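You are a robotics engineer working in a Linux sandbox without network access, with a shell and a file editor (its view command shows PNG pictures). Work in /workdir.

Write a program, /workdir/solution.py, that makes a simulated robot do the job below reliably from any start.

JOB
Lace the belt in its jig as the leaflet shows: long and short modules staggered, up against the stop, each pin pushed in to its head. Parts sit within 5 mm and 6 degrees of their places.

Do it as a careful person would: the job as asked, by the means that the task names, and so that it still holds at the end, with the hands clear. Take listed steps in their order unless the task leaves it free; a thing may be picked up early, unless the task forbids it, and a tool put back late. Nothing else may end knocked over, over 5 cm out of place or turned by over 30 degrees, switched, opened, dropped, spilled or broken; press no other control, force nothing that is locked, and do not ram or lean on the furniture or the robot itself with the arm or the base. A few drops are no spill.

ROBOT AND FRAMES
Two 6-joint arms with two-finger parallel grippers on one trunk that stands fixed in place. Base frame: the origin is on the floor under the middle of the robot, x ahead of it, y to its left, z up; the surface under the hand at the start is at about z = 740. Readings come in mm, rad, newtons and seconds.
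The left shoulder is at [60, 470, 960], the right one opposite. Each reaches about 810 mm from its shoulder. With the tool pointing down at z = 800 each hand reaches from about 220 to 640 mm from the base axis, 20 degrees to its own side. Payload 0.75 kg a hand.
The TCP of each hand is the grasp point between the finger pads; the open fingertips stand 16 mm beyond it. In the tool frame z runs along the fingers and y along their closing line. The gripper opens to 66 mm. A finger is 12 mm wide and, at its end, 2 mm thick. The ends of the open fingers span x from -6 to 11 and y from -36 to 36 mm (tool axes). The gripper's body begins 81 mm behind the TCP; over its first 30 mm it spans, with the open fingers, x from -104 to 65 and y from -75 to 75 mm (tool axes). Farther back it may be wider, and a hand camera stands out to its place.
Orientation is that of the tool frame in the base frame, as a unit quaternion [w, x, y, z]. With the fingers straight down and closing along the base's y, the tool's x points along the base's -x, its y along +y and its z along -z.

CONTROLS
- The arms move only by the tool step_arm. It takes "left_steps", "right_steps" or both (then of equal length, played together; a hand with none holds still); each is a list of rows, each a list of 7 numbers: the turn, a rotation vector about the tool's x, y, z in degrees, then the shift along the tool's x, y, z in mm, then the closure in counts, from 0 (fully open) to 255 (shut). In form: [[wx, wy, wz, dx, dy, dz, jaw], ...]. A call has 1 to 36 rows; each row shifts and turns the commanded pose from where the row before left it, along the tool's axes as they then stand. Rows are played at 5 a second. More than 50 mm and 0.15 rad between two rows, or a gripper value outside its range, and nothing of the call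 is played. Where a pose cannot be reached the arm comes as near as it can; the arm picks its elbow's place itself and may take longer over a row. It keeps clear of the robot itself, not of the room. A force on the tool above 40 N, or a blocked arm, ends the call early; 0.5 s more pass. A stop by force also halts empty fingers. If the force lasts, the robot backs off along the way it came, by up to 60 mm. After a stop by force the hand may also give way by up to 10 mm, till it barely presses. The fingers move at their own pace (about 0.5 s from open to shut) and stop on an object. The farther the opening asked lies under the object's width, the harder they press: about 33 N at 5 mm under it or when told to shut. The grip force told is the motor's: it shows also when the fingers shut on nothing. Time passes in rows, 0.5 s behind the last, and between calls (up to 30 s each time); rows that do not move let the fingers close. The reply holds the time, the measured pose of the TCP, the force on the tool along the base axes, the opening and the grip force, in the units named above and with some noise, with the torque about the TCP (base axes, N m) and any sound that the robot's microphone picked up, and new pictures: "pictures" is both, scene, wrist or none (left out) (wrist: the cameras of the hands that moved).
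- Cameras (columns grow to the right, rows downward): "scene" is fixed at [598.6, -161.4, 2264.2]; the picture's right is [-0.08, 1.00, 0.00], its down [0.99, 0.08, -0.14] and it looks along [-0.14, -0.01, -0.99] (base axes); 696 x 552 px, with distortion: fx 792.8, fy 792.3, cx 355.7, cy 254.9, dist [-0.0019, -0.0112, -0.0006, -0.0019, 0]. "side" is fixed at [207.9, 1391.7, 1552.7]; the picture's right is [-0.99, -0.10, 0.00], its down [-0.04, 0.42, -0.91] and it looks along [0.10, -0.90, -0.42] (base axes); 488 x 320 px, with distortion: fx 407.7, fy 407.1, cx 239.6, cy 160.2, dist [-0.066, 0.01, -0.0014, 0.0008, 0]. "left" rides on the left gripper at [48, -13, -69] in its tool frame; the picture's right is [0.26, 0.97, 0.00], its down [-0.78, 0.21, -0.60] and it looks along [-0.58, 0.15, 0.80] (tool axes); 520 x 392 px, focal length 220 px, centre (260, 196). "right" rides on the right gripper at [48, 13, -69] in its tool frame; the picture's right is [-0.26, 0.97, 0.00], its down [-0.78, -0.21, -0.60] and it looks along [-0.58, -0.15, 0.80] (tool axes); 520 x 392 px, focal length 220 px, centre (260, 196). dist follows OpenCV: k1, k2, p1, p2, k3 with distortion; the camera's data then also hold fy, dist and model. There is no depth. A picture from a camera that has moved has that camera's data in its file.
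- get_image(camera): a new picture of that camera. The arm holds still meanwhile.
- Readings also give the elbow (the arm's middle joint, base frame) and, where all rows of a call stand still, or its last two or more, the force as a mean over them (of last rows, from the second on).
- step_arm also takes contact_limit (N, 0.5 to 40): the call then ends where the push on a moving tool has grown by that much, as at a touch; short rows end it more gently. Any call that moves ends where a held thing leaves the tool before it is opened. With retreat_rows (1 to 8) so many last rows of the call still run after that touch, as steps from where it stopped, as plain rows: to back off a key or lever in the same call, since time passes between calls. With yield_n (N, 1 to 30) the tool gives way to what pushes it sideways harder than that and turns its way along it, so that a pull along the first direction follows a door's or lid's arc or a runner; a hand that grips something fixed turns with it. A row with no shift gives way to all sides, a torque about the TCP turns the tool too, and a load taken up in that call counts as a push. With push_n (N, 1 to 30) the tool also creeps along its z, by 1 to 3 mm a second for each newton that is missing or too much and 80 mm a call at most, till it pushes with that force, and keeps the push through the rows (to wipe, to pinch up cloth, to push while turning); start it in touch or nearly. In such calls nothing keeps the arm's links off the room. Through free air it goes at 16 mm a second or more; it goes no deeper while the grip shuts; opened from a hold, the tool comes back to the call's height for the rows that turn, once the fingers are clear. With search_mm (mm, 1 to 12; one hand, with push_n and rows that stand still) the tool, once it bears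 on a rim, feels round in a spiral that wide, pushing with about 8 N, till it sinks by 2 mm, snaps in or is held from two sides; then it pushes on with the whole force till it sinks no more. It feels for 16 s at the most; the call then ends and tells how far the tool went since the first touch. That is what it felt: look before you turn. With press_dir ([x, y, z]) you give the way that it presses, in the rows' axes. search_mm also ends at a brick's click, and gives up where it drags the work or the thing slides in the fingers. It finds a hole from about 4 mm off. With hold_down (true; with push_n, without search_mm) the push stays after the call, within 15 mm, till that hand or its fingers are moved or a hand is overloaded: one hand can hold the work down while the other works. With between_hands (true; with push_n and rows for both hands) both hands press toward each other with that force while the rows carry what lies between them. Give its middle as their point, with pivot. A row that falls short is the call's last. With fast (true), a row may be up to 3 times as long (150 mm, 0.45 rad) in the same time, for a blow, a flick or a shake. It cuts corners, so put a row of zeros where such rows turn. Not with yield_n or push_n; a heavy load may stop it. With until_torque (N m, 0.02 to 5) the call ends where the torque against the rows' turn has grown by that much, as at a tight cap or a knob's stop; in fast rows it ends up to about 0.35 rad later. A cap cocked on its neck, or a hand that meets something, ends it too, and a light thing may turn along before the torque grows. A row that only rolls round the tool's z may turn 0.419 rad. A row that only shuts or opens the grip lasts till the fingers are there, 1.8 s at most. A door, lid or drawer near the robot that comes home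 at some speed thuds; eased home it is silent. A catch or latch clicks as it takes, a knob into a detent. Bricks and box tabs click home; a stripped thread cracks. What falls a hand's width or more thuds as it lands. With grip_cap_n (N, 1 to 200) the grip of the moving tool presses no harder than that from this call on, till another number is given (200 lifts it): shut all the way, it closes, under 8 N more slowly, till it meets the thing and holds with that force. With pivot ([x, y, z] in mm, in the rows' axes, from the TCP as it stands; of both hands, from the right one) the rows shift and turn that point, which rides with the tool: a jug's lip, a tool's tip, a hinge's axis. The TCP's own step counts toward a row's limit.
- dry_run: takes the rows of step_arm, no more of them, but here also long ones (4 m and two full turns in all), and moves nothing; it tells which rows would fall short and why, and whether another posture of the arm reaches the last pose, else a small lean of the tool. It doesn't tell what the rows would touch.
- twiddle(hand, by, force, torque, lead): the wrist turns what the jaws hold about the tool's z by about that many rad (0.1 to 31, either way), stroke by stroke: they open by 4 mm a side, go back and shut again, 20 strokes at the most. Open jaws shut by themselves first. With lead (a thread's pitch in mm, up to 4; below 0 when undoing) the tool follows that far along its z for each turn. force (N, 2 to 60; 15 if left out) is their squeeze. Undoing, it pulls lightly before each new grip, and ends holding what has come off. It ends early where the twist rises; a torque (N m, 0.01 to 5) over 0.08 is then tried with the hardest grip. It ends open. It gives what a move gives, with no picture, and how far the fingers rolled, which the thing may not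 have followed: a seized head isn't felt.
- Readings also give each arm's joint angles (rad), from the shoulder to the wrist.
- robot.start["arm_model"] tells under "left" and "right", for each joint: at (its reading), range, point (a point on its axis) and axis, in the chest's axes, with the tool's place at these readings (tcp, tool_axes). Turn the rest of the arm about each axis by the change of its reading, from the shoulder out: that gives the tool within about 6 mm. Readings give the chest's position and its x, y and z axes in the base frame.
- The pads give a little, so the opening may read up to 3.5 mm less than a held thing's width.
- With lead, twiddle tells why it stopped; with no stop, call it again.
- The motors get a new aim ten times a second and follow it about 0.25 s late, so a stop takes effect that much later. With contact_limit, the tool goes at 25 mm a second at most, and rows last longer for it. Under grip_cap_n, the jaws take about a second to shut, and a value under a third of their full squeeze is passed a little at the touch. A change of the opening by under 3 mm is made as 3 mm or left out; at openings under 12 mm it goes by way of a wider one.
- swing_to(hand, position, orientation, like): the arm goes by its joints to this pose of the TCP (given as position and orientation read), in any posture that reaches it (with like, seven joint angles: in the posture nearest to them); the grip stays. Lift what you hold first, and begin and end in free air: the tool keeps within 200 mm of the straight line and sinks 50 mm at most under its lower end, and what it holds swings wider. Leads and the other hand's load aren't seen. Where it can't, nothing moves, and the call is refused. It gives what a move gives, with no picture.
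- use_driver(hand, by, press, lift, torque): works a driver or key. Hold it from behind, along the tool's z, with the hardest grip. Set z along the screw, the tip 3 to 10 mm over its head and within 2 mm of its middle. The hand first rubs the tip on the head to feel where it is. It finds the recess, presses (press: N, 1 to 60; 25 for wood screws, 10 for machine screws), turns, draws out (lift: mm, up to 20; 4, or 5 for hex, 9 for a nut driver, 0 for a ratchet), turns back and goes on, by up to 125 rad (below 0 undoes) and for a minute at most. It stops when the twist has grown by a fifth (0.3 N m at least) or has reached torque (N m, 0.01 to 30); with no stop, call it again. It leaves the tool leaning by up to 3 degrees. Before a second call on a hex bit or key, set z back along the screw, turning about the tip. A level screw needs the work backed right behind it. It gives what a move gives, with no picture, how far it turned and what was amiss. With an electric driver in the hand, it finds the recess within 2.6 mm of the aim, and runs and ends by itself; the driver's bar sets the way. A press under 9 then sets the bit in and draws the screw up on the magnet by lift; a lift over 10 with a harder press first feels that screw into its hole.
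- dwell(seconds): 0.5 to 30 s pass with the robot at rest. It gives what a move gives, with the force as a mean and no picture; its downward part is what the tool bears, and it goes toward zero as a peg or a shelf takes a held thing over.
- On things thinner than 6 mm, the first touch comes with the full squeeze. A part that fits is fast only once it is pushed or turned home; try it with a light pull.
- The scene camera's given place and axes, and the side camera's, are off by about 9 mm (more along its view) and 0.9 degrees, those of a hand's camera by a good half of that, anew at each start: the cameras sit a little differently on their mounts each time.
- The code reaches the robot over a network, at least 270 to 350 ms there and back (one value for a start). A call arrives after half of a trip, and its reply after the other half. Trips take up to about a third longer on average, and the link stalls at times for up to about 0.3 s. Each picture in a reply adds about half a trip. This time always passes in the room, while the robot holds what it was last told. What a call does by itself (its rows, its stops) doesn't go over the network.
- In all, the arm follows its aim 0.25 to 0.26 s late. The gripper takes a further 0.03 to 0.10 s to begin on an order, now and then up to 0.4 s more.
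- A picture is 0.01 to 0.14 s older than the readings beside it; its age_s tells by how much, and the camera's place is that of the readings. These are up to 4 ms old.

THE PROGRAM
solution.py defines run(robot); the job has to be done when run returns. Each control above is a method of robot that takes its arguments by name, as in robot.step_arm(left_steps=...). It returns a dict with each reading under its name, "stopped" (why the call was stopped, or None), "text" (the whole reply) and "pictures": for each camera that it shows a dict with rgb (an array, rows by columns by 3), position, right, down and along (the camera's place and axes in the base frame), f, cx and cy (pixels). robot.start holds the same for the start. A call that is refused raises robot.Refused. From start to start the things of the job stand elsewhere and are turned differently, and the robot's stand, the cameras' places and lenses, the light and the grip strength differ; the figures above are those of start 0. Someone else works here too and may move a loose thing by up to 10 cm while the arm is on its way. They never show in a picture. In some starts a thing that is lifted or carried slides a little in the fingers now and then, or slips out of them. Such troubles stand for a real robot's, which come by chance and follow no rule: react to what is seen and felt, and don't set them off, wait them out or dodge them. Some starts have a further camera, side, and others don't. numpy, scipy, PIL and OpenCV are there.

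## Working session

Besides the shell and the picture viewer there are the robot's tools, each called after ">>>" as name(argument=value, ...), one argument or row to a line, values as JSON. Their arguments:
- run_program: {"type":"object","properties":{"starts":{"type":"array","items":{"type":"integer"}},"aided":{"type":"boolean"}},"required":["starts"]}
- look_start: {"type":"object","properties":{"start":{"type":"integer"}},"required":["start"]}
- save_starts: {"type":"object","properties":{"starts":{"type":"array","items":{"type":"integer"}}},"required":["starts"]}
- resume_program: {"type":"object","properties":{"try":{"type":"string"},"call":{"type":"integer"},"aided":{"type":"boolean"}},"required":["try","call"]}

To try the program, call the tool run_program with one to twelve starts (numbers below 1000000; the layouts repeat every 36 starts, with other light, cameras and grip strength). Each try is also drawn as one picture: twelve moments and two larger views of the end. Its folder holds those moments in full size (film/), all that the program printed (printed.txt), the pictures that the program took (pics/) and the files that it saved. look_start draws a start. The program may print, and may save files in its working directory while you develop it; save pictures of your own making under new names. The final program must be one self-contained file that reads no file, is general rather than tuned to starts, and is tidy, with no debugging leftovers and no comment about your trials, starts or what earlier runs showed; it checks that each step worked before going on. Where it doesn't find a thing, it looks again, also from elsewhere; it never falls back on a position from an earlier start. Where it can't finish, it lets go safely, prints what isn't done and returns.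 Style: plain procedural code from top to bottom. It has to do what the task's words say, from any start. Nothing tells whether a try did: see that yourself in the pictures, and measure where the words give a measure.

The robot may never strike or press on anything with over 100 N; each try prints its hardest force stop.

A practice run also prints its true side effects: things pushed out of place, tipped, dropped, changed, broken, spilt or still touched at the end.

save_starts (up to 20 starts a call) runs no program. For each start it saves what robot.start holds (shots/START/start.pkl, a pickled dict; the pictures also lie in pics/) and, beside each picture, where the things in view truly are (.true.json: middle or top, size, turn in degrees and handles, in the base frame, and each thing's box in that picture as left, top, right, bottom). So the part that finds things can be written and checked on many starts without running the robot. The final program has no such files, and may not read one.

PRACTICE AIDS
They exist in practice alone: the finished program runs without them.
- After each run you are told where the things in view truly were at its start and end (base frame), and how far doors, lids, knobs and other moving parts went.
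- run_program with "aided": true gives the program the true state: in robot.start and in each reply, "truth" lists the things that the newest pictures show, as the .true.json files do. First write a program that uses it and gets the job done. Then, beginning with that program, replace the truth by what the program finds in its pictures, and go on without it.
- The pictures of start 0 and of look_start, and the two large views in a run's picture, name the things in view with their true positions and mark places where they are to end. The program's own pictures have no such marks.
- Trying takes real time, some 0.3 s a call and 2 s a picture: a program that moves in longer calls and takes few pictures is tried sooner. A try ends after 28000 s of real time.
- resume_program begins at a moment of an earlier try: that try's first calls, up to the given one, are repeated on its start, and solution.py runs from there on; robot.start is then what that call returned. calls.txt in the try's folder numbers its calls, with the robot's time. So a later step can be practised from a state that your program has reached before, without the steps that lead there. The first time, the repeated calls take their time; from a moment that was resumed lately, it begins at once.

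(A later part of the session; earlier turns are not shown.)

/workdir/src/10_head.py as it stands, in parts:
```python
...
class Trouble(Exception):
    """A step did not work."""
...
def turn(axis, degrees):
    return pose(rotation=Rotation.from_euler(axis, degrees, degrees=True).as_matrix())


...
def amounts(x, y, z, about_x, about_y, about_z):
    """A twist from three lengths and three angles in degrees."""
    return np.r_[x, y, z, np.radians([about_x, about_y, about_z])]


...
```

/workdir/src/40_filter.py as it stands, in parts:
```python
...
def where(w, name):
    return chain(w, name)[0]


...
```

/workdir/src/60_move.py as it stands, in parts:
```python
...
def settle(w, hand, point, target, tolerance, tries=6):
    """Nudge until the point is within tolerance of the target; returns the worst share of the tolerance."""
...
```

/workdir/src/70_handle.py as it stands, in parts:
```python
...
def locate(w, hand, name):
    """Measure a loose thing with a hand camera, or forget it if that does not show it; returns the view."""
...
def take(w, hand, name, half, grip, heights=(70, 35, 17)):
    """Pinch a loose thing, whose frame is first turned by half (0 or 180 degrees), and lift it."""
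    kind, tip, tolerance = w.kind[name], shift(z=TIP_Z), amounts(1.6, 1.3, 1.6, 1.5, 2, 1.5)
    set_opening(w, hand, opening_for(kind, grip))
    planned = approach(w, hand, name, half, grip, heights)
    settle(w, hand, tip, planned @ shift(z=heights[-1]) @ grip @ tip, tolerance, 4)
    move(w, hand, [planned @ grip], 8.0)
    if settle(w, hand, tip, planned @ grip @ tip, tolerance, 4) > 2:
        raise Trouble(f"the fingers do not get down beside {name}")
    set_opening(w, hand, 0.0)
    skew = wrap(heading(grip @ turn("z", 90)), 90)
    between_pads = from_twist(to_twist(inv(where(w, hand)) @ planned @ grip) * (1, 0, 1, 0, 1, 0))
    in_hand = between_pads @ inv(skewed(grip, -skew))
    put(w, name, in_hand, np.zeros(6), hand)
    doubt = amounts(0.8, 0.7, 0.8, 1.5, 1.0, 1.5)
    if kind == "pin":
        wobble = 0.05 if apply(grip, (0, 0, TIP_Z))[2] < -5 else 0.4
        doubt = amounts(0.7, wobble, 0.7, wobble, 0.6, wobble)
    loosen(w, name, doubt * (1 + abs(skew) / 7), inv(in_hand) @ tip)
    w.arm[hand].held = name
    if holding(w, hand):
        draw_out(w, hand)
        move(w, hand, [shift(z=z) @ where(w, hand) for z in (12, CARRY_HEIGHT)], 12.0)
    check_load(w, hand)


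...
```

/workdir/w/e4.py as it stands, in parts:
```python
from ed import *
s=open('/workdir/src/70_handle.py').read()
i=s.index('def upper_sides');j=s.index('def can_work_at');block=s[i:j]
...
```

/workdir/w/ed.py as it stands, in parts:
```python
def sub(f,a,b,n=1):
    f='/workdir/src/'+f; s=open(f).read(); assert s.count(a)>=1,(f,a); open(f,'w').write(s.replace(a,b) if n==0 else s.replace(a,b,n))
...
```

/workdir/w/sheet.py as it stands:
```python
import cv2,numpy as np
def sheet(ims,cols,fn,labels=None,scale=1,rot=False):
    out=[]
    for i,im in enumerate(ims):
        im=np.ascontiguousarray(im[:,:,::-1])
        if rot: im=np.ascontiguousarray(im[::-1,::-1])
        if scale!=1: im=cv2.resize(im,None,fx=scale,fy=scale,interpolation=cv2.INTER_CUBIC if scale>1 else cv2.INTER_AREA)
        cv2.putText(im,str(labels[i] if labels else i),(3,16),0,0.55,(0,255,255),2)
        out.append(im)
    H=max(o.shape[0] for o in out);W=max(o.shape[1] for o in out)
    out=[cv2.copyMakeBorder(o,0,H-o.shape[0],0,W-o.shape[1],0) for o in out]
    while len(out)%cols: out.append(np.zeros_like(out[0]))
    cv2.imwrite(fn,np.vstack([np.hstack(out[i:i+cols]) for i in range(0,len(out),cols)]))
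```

```bash
cd /workdir && cat src/20_find.py src/40_filter.py
```

```text
# ---------------------------------------------------------------- finding things in a picture

def stated_camera(picture):
    axes = np.array([picture["right"], picture["down"], picture["along"]]).T
    return pose(picture["position"], Rotation.from_matrix(axes).as_matrix())


def project(picture, points):
    """Pixels of points that are given in the camera's frame."""
    flat = points[..., :2] / np.maximum(points[..., 2:], 1.0)
    if picture.get("dist") is not None:
        k1, k2, p1, p2, k3 = picture["dist"]
        x, y = flat[..., 0], flat[..., 1]
        r2 = np.minimum(x * x + y * y, 2.0)
        gain = 1 + r2 * (k1 + r2 * (k2 + r2 * k3))
        flat = np.stack([x * gain + 2 * p1 * x * y + p2 * (r2 + 2 * x * x),
                         y * gain + 2 * p2 * x * y + p1 * (r2 + 2 * y * y)], -1)
    return flat * [picture["f"], picture.get("fy", picture["f"])] + [picture["cx"] - 0.5, picture["cy"] - 0.5]


def balanced(rgb):
    """The picture with exposure and colour cast taken out, by the wood of the table."""
    image = cv2.GaussianBlur(rgb.astype(np.float32), (0, 0), 0.7)
    pixels = image[::3, ::3].reshape(-1, 3)
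    red, green, blue = pixels.T
    wood = pixels[(red > 1.1 * green) & (red < 1.7 * green) & (green > 1.06 * blue) & (red > 45)]
    if len(wood) < 200:
        return image
    wood = wood[wood[:, 0] >= np.percentile(wood[:, 0], 35)]
    return image * (TABLE_COLOUR / np.median(wood, axis=0))


def contrast(image, channel):
    """A mix of colours in which such things are brighter than their surroundings."""
    weights = {"module": (-0.4, 0, 1), "fence": (-1, 1, 0), "plate": (-1, 0, 1), "pin": (-1, 0, 1), "fingers": (-1, 0, 0)}
    return image @ np.array(weights[channel], np.float32)


def is_ivory(red, green, blue):
    """Tells the colour of the long modules from the bluish grey of the short ones."""
    return green > 190 + 600 * (blue / max(red, 1) - 1)


def outline(kind):
    """Rectangles (x0, x1, y0, y1) that make up a thing from above, and the height of that outline."""
    if kind == "jig":
        return [(-FENCE_WIDTH, 0, -JIG_LENGTH, 0), (-FENCE_WIDTH, JIG_WIDTH, 0, FENCE_WIDTH)], FENCE_HEIGHT - 2
    if kind == "pin":
        return [(2 - PIN_HALF, PIN_HALF, -PIN_RADIUS, PIN_RADIUS),
                (PIN_HALF - HEAD_THICK, PIN_HALF, -HEAD_RADIUS, HEAD_RADIUS)], 0.0
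    half = (CELLS[kind] * CELL - 1) / 2
    boxes = [(-half, half, -BODY, BODY)]
    for cell in range(CELLS[kind]):
        x, side = knuckle_x(kind, cell), 1 if cell % 2 else -1
        boxes.append((x - KNUCKLE / 2, x + KNUCKLE / 2, 0, side * (HINGE + RADIUS - 1)))
    return boxes, THICK


def knuckle_x(kind, cell):
    """Middle of a knuckle; even cells point away from the stop, odd ones toward it."""
    return (cell + 0.5 - CELLS[kind] / 2) * CELL


def stencil(kind, degrees, grid):
    """The turned outline as an image (rows along x), centred on the thing's origin."""
    corners = [apply(turn("z", degrees), [(a, c, 0), (b, c, 0), (b, d, 0), (a, d, 0)])[:, 1::-1]
               for a, b, c, d in outline(kind)[0]]
    half = int((np.abs(corners).max() + 10) / grid)
    size = 2 * half + 1
    image = np.zeros((4 * size, 4 * size), np.uint8)
    for corner in corners:
        cv2.fillConvexPoly(image, np.round((corner / grid + half) * 4 + 1.5).astype(np.int32), 255)
    return cv2.resize(image, (size, size), interpolation=cv2.INTER_AREA).astype(np.float32) / 255


def detect(picture, camera, kind, level, region, hidden=None, grid=2.0):
    """Things of one kind that lie at a level within region (x0, x1, y0, y1): [(score, pose)], best first."""
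    xs, ys = np.arange(region[0], region[1], grid), np.arange(region[2], region[3], grid)
    plane = np.stack([*np.meshgrid(xs, ys, indexing="ij"), np.full((len(xs), len(ys)), level + outline(kind)[1])], -1)
    points = apply(inv(camera), plane)
    pixels = project(picture, points).astype(np.float32)
    view = cv2.remap(balanced(picture["rgb"]), pixels, None, cv2.INTER_LINEAR)
    clear = np.ones(picture["rgb"].shape[:2], np.float32) if hidden is None else (~hidden).astype(np.float32)
    clear = cv2.remap(clear, pixels, None, cv2.INTER_NEAREST) * (points[..., 2] > 20).astype(np.float32)
    value = contrast(view, {"jig": "fence", "pin": "pin"}.get(kind, "module"))
    low, high = {"jig": (10, 60), "pin": (15, 90), "long": (35, 130), "short": (30, 90)}[kind]
    value = np.clip((value - low) / (high - low), 0, 1) * clear
    angles = {"jig": np.arange(-135, -44, 1.5), "pin": np.arange(-180, 180, 2.5)}.get(kind, np.arange(-180, 0, 5.0))
    best, best_angle = np.zeros_like(value), np.zeros_like(value)
    for angle in angles:
        shape = stencil(kind, angle, grid)
        window = cv2.dilate((shape > 0.3).astype(np.float32), np.ones((int(14 / grid) | 1,) * 2, np.uint8))

        def total(image, weight):
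            return cv2.filter2D(image, -1, weight, borderType=cv2.BORDER_CONSTANT)

        count, inside = total(clear, window) + 1e-3, total(clear, shape)
        plain, square = total(value, window), total(value * value, window)
        spread = np.maximum(square - plain * plain / count, 0) + 0.006 * window.sum()
        model = np.maximum(total(clear, shape * shape) - inside * inside / count, 0) + 1.0
        score = (total(value, shape) - plain * inside / count) / np.sqrt(spread * model)
        score *= np.clip(inside / shape.sum(), 0, 1) ** 0.4
        best_angle[score > best] = angle
        best = np.maximum(best, score)
    found = []
    while best.max() > 0.5 and len(found) < 12:
        i, j = np.unravel_index(best.argmax(), best.shape)
        place, score = lying(xs[i], ys[j], level, best_angle[i, j]), best[i, j]
        near = np.abs(apply(inv(place), plane)[..., :2])
        best[(near < {"jig": (999, 999), "pin": (110, 12), "long": (80, 34), "short": (36, 34)}[kind]).all(-1)] = 0
        if kind in CELLS:
            body = (near < (CELLS[kind] * CELL / 2 - 5, 8)).all(-1) & (clear > 0)
            if not body.any() or is_ivory(*np.median(view[body], axis=0)) != (kind == "long"):
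                continue
        found.append((float(score), place))
    return found


# ---------------------------------------------------------------- the arms' geometry

def new_arm(start, hand):
    model = start["arm_model"][hand]
    axes, points = np.array(model["axis"])[JOINTS], np.array(model["point"])[JOINTS]
    base = shift(*start["chest position"])
    return SimpleNamespace(
        base=base, shoulder=apply(base, points[1]), points=points, axes=axes / norm(axes, axis=1, keepdims=True),
        at=np.array(model["at"])[JOINTS], limits=np.array(model["range"])[JOINTS],
        tool=pose(model["tcp"], Rotation.from_matrix(np.array(model["tool_axes"]).T).as_matrix()),
        joints=np.array(model["at"])[JOINTS], command=None, jaw=0.0, opening=FULL_OPENING, held=None,
        drift=np.zeros(6), drift_variance=SCATTER ** 2)


def forward(arm, joints):
    """The tool's pose at these joint angles, and the twist of each joint."""
    frame, axes, points = arm.base, [], []
    for axis, point, angle in zip(arm.axes, arm.points, joints - arm.at):
        axes.append(frame[:3, :3] @ axis)
        points.append(apply(frame, point))
        spin = cv2.Rodrigues(axis * angle)[0]
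        frame = frame @ pose(point - spin @ point, spin)
    return frame @ arm.tool, np.hstack([np.cross(points, axes), axes]).T


def refine(arm, joints, target):
    for _ in range(3):
        frame, twists = forward(arm, joints)
        joints = joints + np.linalg.lstsq(adjoint(inv(frame)) @ twists, to_twist(inv(frame) @ target), rcond=None)[0]
    return joints


def inverse(arm, target):
    """Joint angles for a tool pose with the elbow up and the wrist bent down, or None out of reach."""
    wrist = target[:3, 3] - HAND_LENGTH * target[:3, 2] - arm.shoulder
    if not 150 < norm(wrist) < ARM_LENGTH - 4:
        return None
    bend = 2 * np.arccos(norm(wrist) / ARM_LENGTH)
    joints = np.array([arm.axes[0, 2] * np.arctan2(wrist[1], wrist[0]),
                       np.arccos(wrist[2] / norm(wrist)) - bend / 2 - ELBOW_OFFSET, bend + ELBOW_OFFSET, 0, 1, 0])
    for joint, column in ((3, 2), (4, 2), (5, 0)):
        frame, twists = forward(arm, joints)
        axis, now, goal = twists[3:, joint], frame[:3, column], target[:3, column]
        joints[joint] += np.arctan2(axis @ np.cross(now, goal), now @ goal - (axis @ now) * (axis @ goal))
    return refine(arm, joints, target)


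# ---------------------------------------------------------------- the filter

def put(w, name, value, spread, parent=None):
    """Enter a pose or a set of joint errors into the filter, or start it afresh."""
    index = w.index.setdefault(name, slice(6 * len(w.index), 6 * len(w.index) + 6))
    w.cov = np.pad(w.cov, (0, 6 * len(w.index) - len(w.cov)))
    w.value[name], w.parent[name] = value, parent
    w.cov[index, :] = w.cov[:, index] = 0
    w.cov[index, index] = np.diag(np.square(spread))


def loosen(w, name, spread, about=np.eye(4)):
    """Allow for a thing having been moved; about is a frame given in the thing's own."""
    root = adjoint(about) * spread
    w.cov[w.index[name], w.index[name]] += root @ root.T


def joint_errors(w, hand):
    return w.value[hand + " zero"] + w.value[hand + " bend"]


def chain(w, name):
    """Pose of a hand, camera or thing in the base frame, and its twist for each number in the filter."""
    jac = np.zeros((6, len(w.cov)))
    if name in HANDS:
        frame, twists = forward(w.arm[name], w.arm[name].joints + joint_errors(w, name))
        jac[:, w.index[name + " zero"]] = jac[:, w.index[name + " bend"]] = twists
        return frame, jac
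    frame, jac = chain(w, w.parent[name]) if w.parent[name] else (np.eye(4), jac)
    frame = frame @ w.value[name]
    jac[:, w.index[name]] += adjoint(frame)
    return frame, jac


def where(w, name):
    return chain(w, name)[0]


def relative(w, camera, name):
    """Pose of a thing in a camera's frame, and its twist for each number in the filter."""
    (eye, eye_jac), (frame, jac) = chain(w, camera), chain(w, name)
    return inv(eye) @ frame, adjoint(inv(frame)) @ (jac - eye_jac)


def update(w, camera, name, seen, noise):
    """Iterated Kalman step for one thing as one camera sees it."""
    before, change = dict(w.value), np.zeros(len(w.cov))
    for _ in range(3):
        place, jac = relative(w, camera, name)
        miss = to_twist(inv(seen.place) @ place) - jac @ change
        gain = w.cov @ jac.T @ inv(np.eye(6) + seen.information @ (jac @ w.cov @ jac.T + noise))
        change = gain @ (seen.pull - seen.information @ miss)
        for key, value in before.items():
            step = change[w.index[key]]
            w.value[key] = value + step if value.ndim == 1 else value @ from_twist(step)
    w.cov -= gain @ seen.information @ jac @ w.cov
    w.cov = (w.cov + w.cov.T) / 2


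def take_readings(w, reply):
    """Note joints and openings; the errors that change with posture fade as the joints move."""
    for hand, arm in w.arm.items():
        joints = np.array(reply[hand + "_joint angles"])[JOINTS]
        read = pose(reply[hand + "_position"], Rotation.from_quat(np.roll(reply[hand + "_orientation"], -1)).as_matrix())
        frame, twists = forward(arm, joints)
        scale = np.array([0.01, 0.01, 0.01, 1, 1, 1])
        jac = np.vstack([scale[:, None] * (adjoint(inv(frame)) @ twists), np.eye(6)])
        joints = joints + np.linalg.lstsq(jac, np.r_[scale * to_twist(inv(frame) @ read), np.zeros(6)], rcond=None)[0]
        moved, index = np.abs(joints - arm.joints), w.index[hand + " bend"]
        keep = np.exp(-norm(moved * (1, 1, 1, 0.5, 0.5, 0.25)) / 0.7)
        w.value[hand + " bend"] = w.value[hand + " bend"] * keep
        w.cov[index, :] *= keep
        w.cov[:, index] *= keep
        w.cov[index, index] += np.diag((1 - keep ** 2) * np.square(BEND_SPREAD) + np.minimum(moved / 3, 0.0005) ** 2)
        arm.joints, arm.opening = joints, reply[hand + "_opening"]


def new_world(robot):
    start = robot.start
    w = SimpleNamespace(robot=robot, value={}, parent={}, index={}, cov=np.zeros((0, 0)), kind={}, laid={},
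                        threaded=set(), laced=set(), unfound={}, leaflet=np.zeros((0, 3)),
                        arm={hand: new_arm(start, hand) for hand in HANDS})
    put(w, "scene camera", stated_camera(start["pictures"]["scene"]), amounts(10, 10, 15, 1, 1, 1))
    for hand in HANDS:
        put(w, hand + " zero", np.zeros(6), np.radians([1.5, 1.5, 1.5, 2.2, 2.2, 2.2]))
        put(w, hand + " bend", np.zeros(6), BEND_SPREAD)
        put(w, hand + " fingers", np.eye(4), np.zeros(6), hand)
    take_readings(w, start)
    for hand in HANDS:
        mount = inv(where(w, hand)) @ stated_camera(start["pictures"][hand])
        put(w, hand + " camera", mount, amounts(4, 4, 5, 0.6, 0.6, 0.6), hand)
    return w


# ---------------------------------------------------------------- looking

def visible_edges(w, view, name, place):
    eye, kind = inv(place)[:3, 3], w.kind.get(name)
    if kind is None:
        samples = finger_edges(w.arm[w.parent[name]].opening)
    else:
        samples = module_edges(kind, eye) if kind in CELLS else jig_edges(eye) if kind == "jig" else pin_edges(eye)
    points = apply(place, samples[:, :3])
    x, y = project(view.picture, points).T
    rows, columns = view.hidden.shape
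    inside = (points[:, 2] > 25) & (x > 3) & (x < columns - 4) & (y > 3) & (y < rows - 4)
    if kind is None:
        return samples[inside]
    at = y[inside].astype(int), x[inside].astype(int)
    head = (samples[inside, 0] == PIN_HALF) & view.near_blue[at]
    inside[inside] = head | ~view.hidden[at]
    frame = where(w, name)
    for other in w.kind:
        if inside.any() and other != name and w.kind[other] in CELLS:
            into = inv(where(w, other)) @ frame
            inside[inside] = ~covered(w.kind[other], apply(into, samples[inside, :3]), apply(into, eye))
    return samples[inside]


def sighting_noise(middle, eye):
    """Covariance of the error that all edges of one thing in one picture share."""
    ray = eye - middle
    far = max(norm(ray) / 100, 0.8)
    along = pose(middle, Rotation.align_vectors([ray], [(0, 0, 1)])[0].as_matrix())
    root = adjoint(along) * amounts(0.08 * far, 0.08 * far, 0.18 * far ** 2, 0.2 * far, 0.2 * far, 0.05 * far)
    return root @ root.T


def measure(w, view, name, widest=7.0):
    """Fit one thing's edges and feed the filter, unless its place is more than widest mm in doubt."""
    mean, jac = relative(w, view.camera, name)
    samples = visible_edges(w, view, name, mean)
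    if len(samples) < 24:
        return False
    noise = sighting_noise(samples[:, :3].mean(0), inv(mean)[:3, 3])
    variances, directions = np.linalg.eigh(jac @ w.cov @ jac.T + noise)
    root = directions * np.sqrt(np.maximum(variances, 0))
    pixels, normals, motion = linearise(view.picture, mean, samples)
    spread = np.percentile(norm(motion @ root, axis=(1, 2)), 70)
    if spread * np.median(apply(mean, samples[:, :3])[:, 2]) / view.picture["f"] > widest:
        return False
    if spread < 1.6:
        best = fit_edges(view, samples, mean, root, np.zeros(6), 2.0 + 2 * spread)
    else:
        fits = [fit_edges(view, samples, mean, root, start, min(3.0 + spread / 2, 14.0))
                for start in likely_starts(view, samples, pixels, normals, motion @ root, spread)]
        best = max(fits, key=lambda fit: fit.quality - 0.002 * fit.surprise ** 2)
        samples = visible_edges(w, view, name, best.place)
        if len(samples) < 24:
            return False
        best = fit_edges(view, samples, mean, root, np.linalg.solve(root, to_twist(inv(mean) @ best.place)), 3.0)
    view.quality[name] = best.quality
    if best.quality < GOOD_FIT or best.surprise > 7:
        return False
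    update(w, view.camera, name, best, noise)
    view.seen.add(name)
    return True


def follow(w, view, name, widest, shifts, about=np.eye(4)):
    """Measure a thing that may have shifted by any of these growing amounts; the least that fits well counts."""
    start, outcomes = (w.value, w.cov), []
    for level, spread in enumerate(shifts):
        w.value, w.cov = dict(start[0]), start[1].copy()
        loosen(w, name, spread, about)
        if measure(w, view, name, widest + 4 * norm(spread[:3]) * level):
            outcomes.append((view.quality[name] - 0.1 * level, view.quality[name], w.value, w.cov))
        if name not in view.quality or name in view.seen and view.quality[name] >= SURE_FIT:
            break
    w.value, w.cov = start
    if outcomes:
        _, view.quality[name], w.value, w.cov = max(outcomes, key=lambda outcome: outcome[0])
    return bool(outcomes)


def new_view(w, source, picture):
    image = balanced(picture["rgb"])
    hidden = np.zeros(image.shape[:2], bool)
    if source in HANDS:
        hidden = finger_mask(picture, w.value[source + " camera"], w.arm[source].opening)
    near_blue = cv2.dilate((contrast(image, "pin") > 35).astype(np.uint8), np.ones((19, 19), np.uint8)) > 0
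    return SimpleNamespace(picture=picture, camera=source + " camera", hidden=hidden, near_blue=near_blue, seen=set(),
                           quality={}, channels=np.stack([contrast(image, channel) for channel in CHANNELS]))


def snapshot(w, source):
    return new_view(w, source, w.robot.get_image(camera=source)["pictures"][source])


def measure_around(w, view, but=None):
    """Measure the things near a hand camera that have not been tried in this view, nearest first."""
    eye = where(w, view.camera)[:3, 3]
    distance = {name: norm(where(w, name)[:3, 3] - eye) for name in w.kind}
    distance["jig"] -= 150
    for name in sorted(distance, key=distance.get):
        if distance[name] < 300 and name not in view.quality and name != but:
            pushed = [amounts(2.5, 2.5, 0, 0, 0, 2.5)] if name in w.laid.values() and distance[name] < 150 else []
            follow(w, view, name, 80.0 if name == "jig" else 5.0, [np.zeros(6), *pushed])
```

```bash
cd /workdir && cat src/30_edges.py; cat w/ed.py; cat w/show.py; ls runs | tail -20
```

```text
# ---------------------------------------------------------------- edges of things

def stretch(start, end, outward, count, channel, margin=0.1):
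    """Samples of a straight edge; each row is point, direction, outward side and picture channel."""
    start, way = np.array(start, float), np.subtract(end, start)
    points = start + np.linspace(margin, 1 - margin, count)[:, None] * way
    return np.hstack([points, np.tile(np.r_[way / norm(way), outward, CHANNELS.index(channel)], (count, 1))])


def arc(centre, spokes, radius, outward, channel):
    """Samples of a circle round the x axis, like those of stretch; outward is 1, or -1 for a hole."""
    count = len(spokes)
    return np.c_[centre + radius * spokes, np.cross((1, 0, 0), spokes), outward * spokes,
                 np.full(count, CHANNELS.index(channel))]


def end_face(half, end):
    """The bore and the lower rim of a module's left (end = -1) or right (end = 1) face."""
    angles = np.radians(np.arange(0, 360, 20))
    spokes, centre = np.c_[0 * angles, end * np.sin(angles), -np.cos(angles)], (end * half, end * HINGE, RADIUS)
    return [arc(centre, spokes, BORE, -1, "module"), arc(centre, spokes[:4], RADIUS, 1, "module"),
            stretch((end * half, -end * BODY, 0), (end * half, end * HINGE, 0), (0, 0, -1), 10, "module")]


def module_edges(kind, eye):
    half, edges = (CELLS[kind] * CELL - 1) / 2, []
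    for cell in range(CELLS[kind]):
        x, side = knuckle_x(kind, cell), 1 if cell % 2 else -1
        gap = (max(-half, x - CELL + KNUCKLE / 2), min(half, x + CELL - KNUCKLE / 2))
        edges.append(stretch((gap[0], -side * BODY, THICK), (gap[1], -side * BODY, THICK), (0, -side, 0), 5, "module"))
        toward = (side * eye[1] - HINGE, eye[2] - RADIUS)
        grazing = np.arctan2(toward[1], toward[0]) - np.arccos(min(RADIUS / norm(toward), 1.0))
        rim = [(side * (HINGE + RADIUS * np.cos(a)), RADIUS + RADIUS * np.sin(a))
               for a in (np.pi / 2, max(grazing, 0.0) / 2 + np.pi / 5, grazing)]
        for flank in (-1, 1):
            at = x + flank * KNUCKLE / 2
            edges.append(stretch((at, side * BODY, THICK), (at, *rim[0]), (flank, 0, 0), 4, "module", 0.18))
            if grazing < 0.9:
                edges.append(stretch((at, *rim[0]), (at, *rim[1]), (flank, 0, 0), 2, "module", 0.2))
        if grazing > -0.3:
            outward = (0, side * np.cos(grazing), np.sin(grazing))
            edges.append(stretch((x - KNUCKLE / 2, *rim[2]), (x + KNUCKLE / 2, *rim[2]), outward, 5, "module"))
    for end in (-1, 1):
        edges.append(stretch((end * half, -BODY, THICK), (end * half, BODY, THICK), (end, 0, 0), 8, "module"))
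        if end * eye[0] - half > 0.35 * eye[2] and norm(eye) < 180:
            edges += end_face(half, end)
    return np.vstack(edges)


def jig_edges(eye):
    """The rim of the fence's top face, and the open sides of the plate as they stand out against the table."""
    inner, outer, right, near, edges = BEVEL, FENCE_WIDTH - BEVEL, JIG_WIDTH, -JIG_LENGTH, []
    rims = [((-inner, 0), (-inner, near), (1, 0), "fence"), ((-outer, outer), (-outer, near), (-1, 0), "fence"),
            ((0, inner), (right, inner), (0, -1), "fence"), ((-outer, outer), (right, outer), (0, 1), "fence"),
            ((right, 0), (right, outer), (1, 0), "fence"), ((-outer, near), (0, near), (0, -1), "fence"),
            ((right, 0), (right, near), (1, 0), "plate"), ((0, near), (right, near), (0, -1), "plate")]
    for start, end, facing, channel in rims:
        foot = channel == "plate" and np.dot(facing, eye[:2] - start) > 0
        z = FENCE_HEIGHT if channel == "fence" else -JIG_HEIGHT * foot
        count = 4 + int(norm(np.subtract(end, start)) / 5)
        edges.append(stretch((*start, z), (*end, z), (0, 0, -1) if foot else (*facing, 0), count, channel, 0.4 / count))
    return np.vstack(edges)


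def pin_edges(eye):
    away = np.hypot(eye[1], eye[2])
    toward, across = np.array([0, eye[1], eye[2]]) / away, np.array([0, -eye[2], eye[1]]) / away
    axis, edges = np.array([1.0, 0, 0]), []
    for side in (-1, 1):
        out = side * across + toward * PIN_RADIUS / away
        shoulder, neck = (PIN_CONE - PIN_HALF) * axis + PIN_RADIUS * out, (PIN_HALF - 10) * axis + PIN_RADIUS * out
        edges += [stretch(shoulder, neck, out, 40, "pin", 0.015),
                  stretch(-PIN_HALF * axis + 0.4 * PIN_RADIUS * out, shoulder, out, 6, "pin", 0.2)]
    for end, radius, angles in ((1, HEAD_RADIUS, np.linspace(-1, 1, 12)), (-1, 0.4 * PIN_RADIUS, np.linspace(-0.4, 0.4, 6))):
        facing = 1 if end * eye[0] < PIN_HALF else -1
        spokes = np.outer(facing * np.cos(angles), toward) + np.outer(np.sin(angles), across)
        edges.append(arc(end * PIN_HALF * axis, spokes, radius, 1, "pin"))
        edges[-1][:, 6:9] = end * axis
    return np.vstack(edges)


def finger_edges(opening):
    edges = []
    for side in (-1, 1):
        y = side * opening / 2
        edges += [stretch((TIP_BACK, y, TIP_Z), (-17.4, y + 4 * side, -24), (-0.3, -side, 0), 24, "fingers"),
                  stretch((TIP_BACK, y, TIP_Z), (TIP_FRONT, y, TIP_Z), (0, 0, 1), 8, "fingers", 0.15),
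                  stretch((TIP_FRONT, y + 2.3 * side, TIP_Z), (11.8, y + 12.9 * side, -9), (1, 0.2 * side, 0.2), 20,
                          "fingers")]
    return np.vstack(edges)


def finger_mask(picture, mount, opening):
    """The pixels of a hand camera that its own fingers cover."""
    mask = np.zeros(picture["rgb"].shape[:2], np.uint8)
    blade = [(TIP_BACK, 0, TIP_Z), (TIP_FRONT, 0, TIP_Z), (TIP_FRONT, 2.3, TIP_Z),
             *product((-28, 22), (4, 34), (-52,))]
    root = [(14, 8, -24), (14, 32, -38), (14, 44, -50), *product((-40, 14), (4, 60), (-64, -78))]
    for side, corners in product((-1, 1), (blade, root)):
        pixels = project(picture, apply(inv(mount), np.add(corners, (0, opening / 2, 0)) * (1, side, 1)))
        cv2.fillConvexPoly(mask, cv2.convexHull(np.round(pixels).astype(np.int32)), 1)
    return cv2.dilate(mask, np.ones((9, 9), np.uint8)) > 0


def covered(kind, points, eye):
    """Which of the points a module hides from the eye; all are given in the module's frame."""
    hidden = np.zeros(len(points), bool)
    for level in (THICK, RADIUS, 2.0):
        below = (points[:, 2] < level - 1.5) & (eye[2] > level)
        share = (level - points[:, 2]) / np.maximum(eye[2] - points[:, 2], 1.0)
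        x, y = (points + share[:, None] * (eye - points))[:, :2].T
        for x0, x1, y0, y1 in outline(kind)[0]:
            hidden |= below & (x > x0 - 1) & (x < x1 + 1) & (y > min(y0, y1) - 1.5) & (y < max(y0, y1) + 1.5)
    return hidden


def linearise(picture, place, samples):
    """Pixels of edge samples, their outward normals, and how the pixels move with a twist of the thing."""
    points = apply(place, samples[:, :3])
    depth = np.maximum(points[:, 2:], 1.0)
    lens = place[None, :2, :3] - (points[:, :2] / depth)[:, :, None] * place[2, :3]
    lens *= picture["f"] / depth[:, :, None]
    along, outward = (lens @ samples[:, 3:6, None])[..., 0], (lens @ samples[:, 6:9, None])[..., 0]
    normals = along[:, ::-1] * (-1, 1) / (norm(along, axis=1, keepdims=True) + 1e-9)
    normals *= np.sign((normals * outward).sum(1, keepdims=True))
    return project(picture, points), normals, np.concatenate([lens, np.cross(samples[:, None, :3], lens)], -1)


def nearest_edges(view, samples, pixels, normals, radius):
    """How far outward of each sample the picture turns darker, and whether it does so at all."""
    steps = np.arange(-radius - 1.5, radius + 1.6, 0.5)
    line = pixels[:, None] + steps[None, :, None] * normals[:, None]
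    channel = np.broadcast_to(samples[:, 9:], line.shape[:2])
    values = map_coordinates(view.channels, [channel, line[..., 1], line[..., 0]], order=1, mode="nearest")
    fall = values[:, :-2] - values[:, 2:]
    before, middle, after, steps = fall[:, :-2], fall[:, 1:-1], fall[:, 2:], steps[2:-2]
    merit = middle * np.exp(-0.5 * (steps / (radius + 0.5)) ** 2) * (middle >= np.maximum(before, after))
    best = np.arange(len(pixels)), merit.argmax(1)
    curve = np.minimum(before[best] - 2 * middle[best] + after[best], -1e-6)
    return steps[best[1]] + 0.25 * np.clip((before[best] - after[best]) / curve, -1, 1), merit[best] > 3.5


def likely_starts(view, samples, pixels, normals, motion, spread):
    """Draws from the prior under which the edges meet the picture best."""
    draws = np.random.default_rng(0).normal(size=(int(min(60 * spread ** 1.5, 4000)), 6)) * 1.3
    score = np.zeros(len(draws))
    for channel in np.unique(samples[:, 9]).astype(int):
        use = np.flatnonzero(samples[:, 9] == channel)[::2]
        blur = np.clip(spread / 5, 1.0, 4.0)
        down, right = np.gradient(cv2.GaussianBlur(view.channels[channel], (0, 0), blur) * blur)
        at = (pixels[use] + np.einsum("nij,kj->kni", motion[use], draws)).astype(np.float32)
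        fall = -cv2.remap(right, at, None, cv2.INTER_LINEAR) * normals[use, 0]
        fall -= cv2.remap(down, at, None, cv2.INTER_LINEAR) * normals[use, 1]
        score += np.tanh(fall / 12).sum(1)
    return [np.zeros(6), *draws[np.argsort(-score)[:5]]]


def fit_edges(view, samples, mean, root, start, radius):
    """The pose near mean (prior: root times a unit normal) that lays the edges on those of the picture."""
    glow, even, sloping = GLOW.get(CHANNELS[int(samples[0, 9])], (0.0, 0.2, 0.0))
    x = samples[:, 0] - samples[:, 0].mean()
    glows, state = np.c_[even + 0 * x, sloping * x / (x.std() + 1)], np.r_[start, 0.0, 0.0]
    for radius in (radius, 0.6 * radius + 0.8, 0.3 * radius + 1.4, 2.0, 1.5):
        place = mean @ from_twist(root @ state[:6])
        pixels, normals, motion = linearise(view.picture, place, samples)
        offset, found = nearest_edges(view, samples, pixels, normals, radius)
        slopes = np.einsum("ni,nij->nj", normals, motion)
        jac = np.c_[slopes @ root, glows]
        goal = offset - glow + jac[:, :6] @ state[:6]
        for _ in range(3):
            weight = found / EDGE_NOISE ** 2 / (1 + ((goal - jac @ state) / max(0.4, radius / 4)) ** 2)
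            state = np.linalg.solve(jac.T @ (jac * weight[:, None]) + np.eye(8), jac.T @ (weight * goal))
    slopes = np.c_[slopes, glows]
    information = slopes.T @ (slopes * weight[:, None]) + np.diag([0] * 6 + [1] * 2)
    pull = slopes.T @ (weight * (offset - glow))
    tie = information[:6, 6:] @ inv(information[6:, 6:])
    return SimpleNamespace(place=place, quality=np.mean(found & (np.abs(goal - jac @ state) < 0.8)),
                           information=information[:6, :6] - tie @ information[6:, :6],
                           pull=pull[:6] - tie @ pull[6:], surprise=norm(state[:6]))


def sub(f,a,b,n=1):
    f='/workdir/src/'+f; s=open(f).read(); assert s.count(a)>=1,(f,a); open(f,'w').write(s.replace(a,b) if n==0 else s.replace(a,b,n))
def between(f,a,b,new):
    f='/workdir/src/'+f; s=open(f).read(); i=s.index(a); j=s.index(b,i) if b else len(s); open(f,'w').write(s[:i]+new+s[j:])
import sys,pickle,cv2,numpy as np; sys.path.insert(0,'/workdir/w')
from sheet import sheet
def views(run):
    f=open(f'/workdir/runs/{run}/views.pkl','rb');V={}
    while True:
        try: v=pickle.load(f)
        except EOFError: return V
        v['picture']['rgb']=cv2.imdecode(v['picture']['rgb'],1);V[v['n']]=v
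if __name__=='__main__':
    V=views(sys.argv[1]);ns=[int(a) for a in sys.argv[2].split(',')];sc=float(sys.argv[3]) if len(sys.argv)>3 else 1.5
    crop=[int(a) for a in sys.argv[4].split(',')] if len(sys.argv)>4 else (0,520,0,392);ims=[]
    for n in ns:
        v=V[n];im=cv2.resize(v['picture']['rgb'],None,fx=sc,fy=sc,interpolation=cv2.INTER_CUBIC)
        if 'raw' not in sys.argv:
          for name,ok,U in v['marks']:
            for u in U: cv2.circle(im,(int((u[0]+.5)*sc*16-8),int((u[1]+.5)*sc*16-8)),16,(255,0,0) if ok else (255,0,255),-1,cv2.LINE_AA,4)
        ims.append(im[int(crop[2]*sc):int(crop[3]*sc),int(crop[0]*sc):int(crop[1]*sc)])
    sheet(ims,max(1,min(len(ns),int(1700//ims[0].shape[1]))),'/workdir/w/a.png',labels=ns)
019_start19
019_start22
019_start29
019_start32
020_start19
020_start29
021_start19
021_start29
021_start3
021_start7
023_start19
023_start29
024_start14
024_start33
024_start65
024_start8
025_start1
025_start4
026_start1
026_start4
```

```bash
cd /workdir/w && cp -r ../src src_v19 && python - <<'E'
from ed import *
sub('70_handle.py','''    if settle(w, hand, tip, planned @ grip @ tip, tolerance, 4) > 2:
        raise Trouble(f"the fingers do not get down beside {name}")
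''','''    if settle(w, hand, tip, planned @ grip @ tip, tolerance, 3) > 2:
        locate(w, hand, name)
        planned = where(w, name) @ turn("z", half)
        if settle(w, hand, tip, planned @ grip @ tip, amounts(3, 2.5, 5, 3, 4, 3), 2) > 1:
            raise Trouble(f"the fingers do not get down beside {name}")
''')
E
cd /workdir; awk 'length>120{print FILENAME": "FNR": "length}' src/[1-8]*.py; grep -n "MISHAP\|Mishap" runs/02[4-6]*/log.txt | cut -c1-150 | head -40
```

```text
src/20_find.py: 35: 122
src/30_edges.py: 74: 125
src/40_filter.py: 111: 121
src/70_handle.py: 159: 123
src/70_handle.py: 174: 122
src/80_job.py: 341: 128
src/80_job.py: 447: 121
runs/024_start14/log.txt:313:Mishap: pin 3 does not enter its hinge.
runs/024_start14/log.txt:649:Mishap: the right arm was stopped (stopped in row 7 (right hand): the held thing left the tool; the commanded pose is now
runs/024_start65/log.txt:17:Mishap: long 1 lies otherwise than expected.
runs/024_start65/log.txt:373:Mishap: the right arm was stopped (stopped in row 7 (right hand): the held thing left the tool; the commanded pose is now
runs/025_start1/log.txt:12:Mishap: test drop.
runs/025_start1/log.txt:17:Mishap: long 1 is not where it was.
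runs/025_start1/log.txt:23:Mishap: long 5 is not where it was.
runs/025_start1/log.txt:29:Mishap: long 5 is not where it was.
runs/025_start1/log.txt:35:Mishap: long 5 is not where it was.
runs/025_start1/log.txt:41:Mishap: long 5 is not where it was.
runs/025_start1/log.txt:47:Mishap: long 5 is not where it was.
runs/025_start1/log.txt:53:Mishap: long 5 is not where it was.
runs/025_start1/log.txt:59:Mishap: long 5 is not where it was.
runs/025_start1/log.txt:65:Mishap: long 5 is not where it was.
runs/025_start4/log.txt:12:Mishap: test drop.
runs/025_start4/log.txt:17:Mishap: long 2 is not where it was.
runs/025_start4/log.txt:23:Mishap: long 5 is not where it was.
runs/025_start4/log.txt:29:Mishap: long 5 is not where it was.
runs/025_start4/log.txt:35:Mishap: long 5 is not where it was.
runs/025_start4/log.txt:41:Mishap: long 5 is not where it was.
runs/025_start4/log.txt:47:Mishap: long 5 is not where it was.
runs/025_start4/log.txt:53:Mishap: long 5 is not where it was.
runs/025_start4/log.txt:59:Mishap: long 5 is not where it was.
runs/025_start4/log.txt:65:Mishap: long 5 is not where it was.
runs/026_start1/log.txt:12:Mishap: test drop.
runs/026_start1/log.txt:17:Mishap: long 1 lies otherwise than expected.
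runs/026_start1/log.txt:36:Mishap: test drop.
runs/026_start1/log.txt:41:Mishap: short 3 lies otherwise than expected.
runs/026_start1/log.txt:66:Mishap: the right arm cannot reach a pose on its way.
runs/026_start1/log.txt:85:Mishap: test drop.
runs/026_start1/log.txt:90:Mishap: long 4 lies otherwise than expected.
runs/026_start1/log.txt:144:Mishap: long 3 lies otherwise than expected.
runs/026_start1/log.txt:157:Mishap: the fingers do not get down beside long 5.
runs/026_start1/log.txt:163:Mishap: the fingers do not get down beside long 5.
runs/026_start1/log.txt:169:Mishap: the fingers do not get down beside long 5.
runs/026_start1/log.txt:175:Mishap: the fingers do not get down beside long 5.
runs/026_start1/log.txt:181:Mishap: the fingers do not get down beside long 5.
runs/026_start1/log.txt:187:Mishap: the fingers do not get down beside long 5.
runs/026_start1/log.txt:193:Mishap: the fingers do not get down beside long 5.
runs/026_start1/log.txt:201:Mishap: test drop.
```

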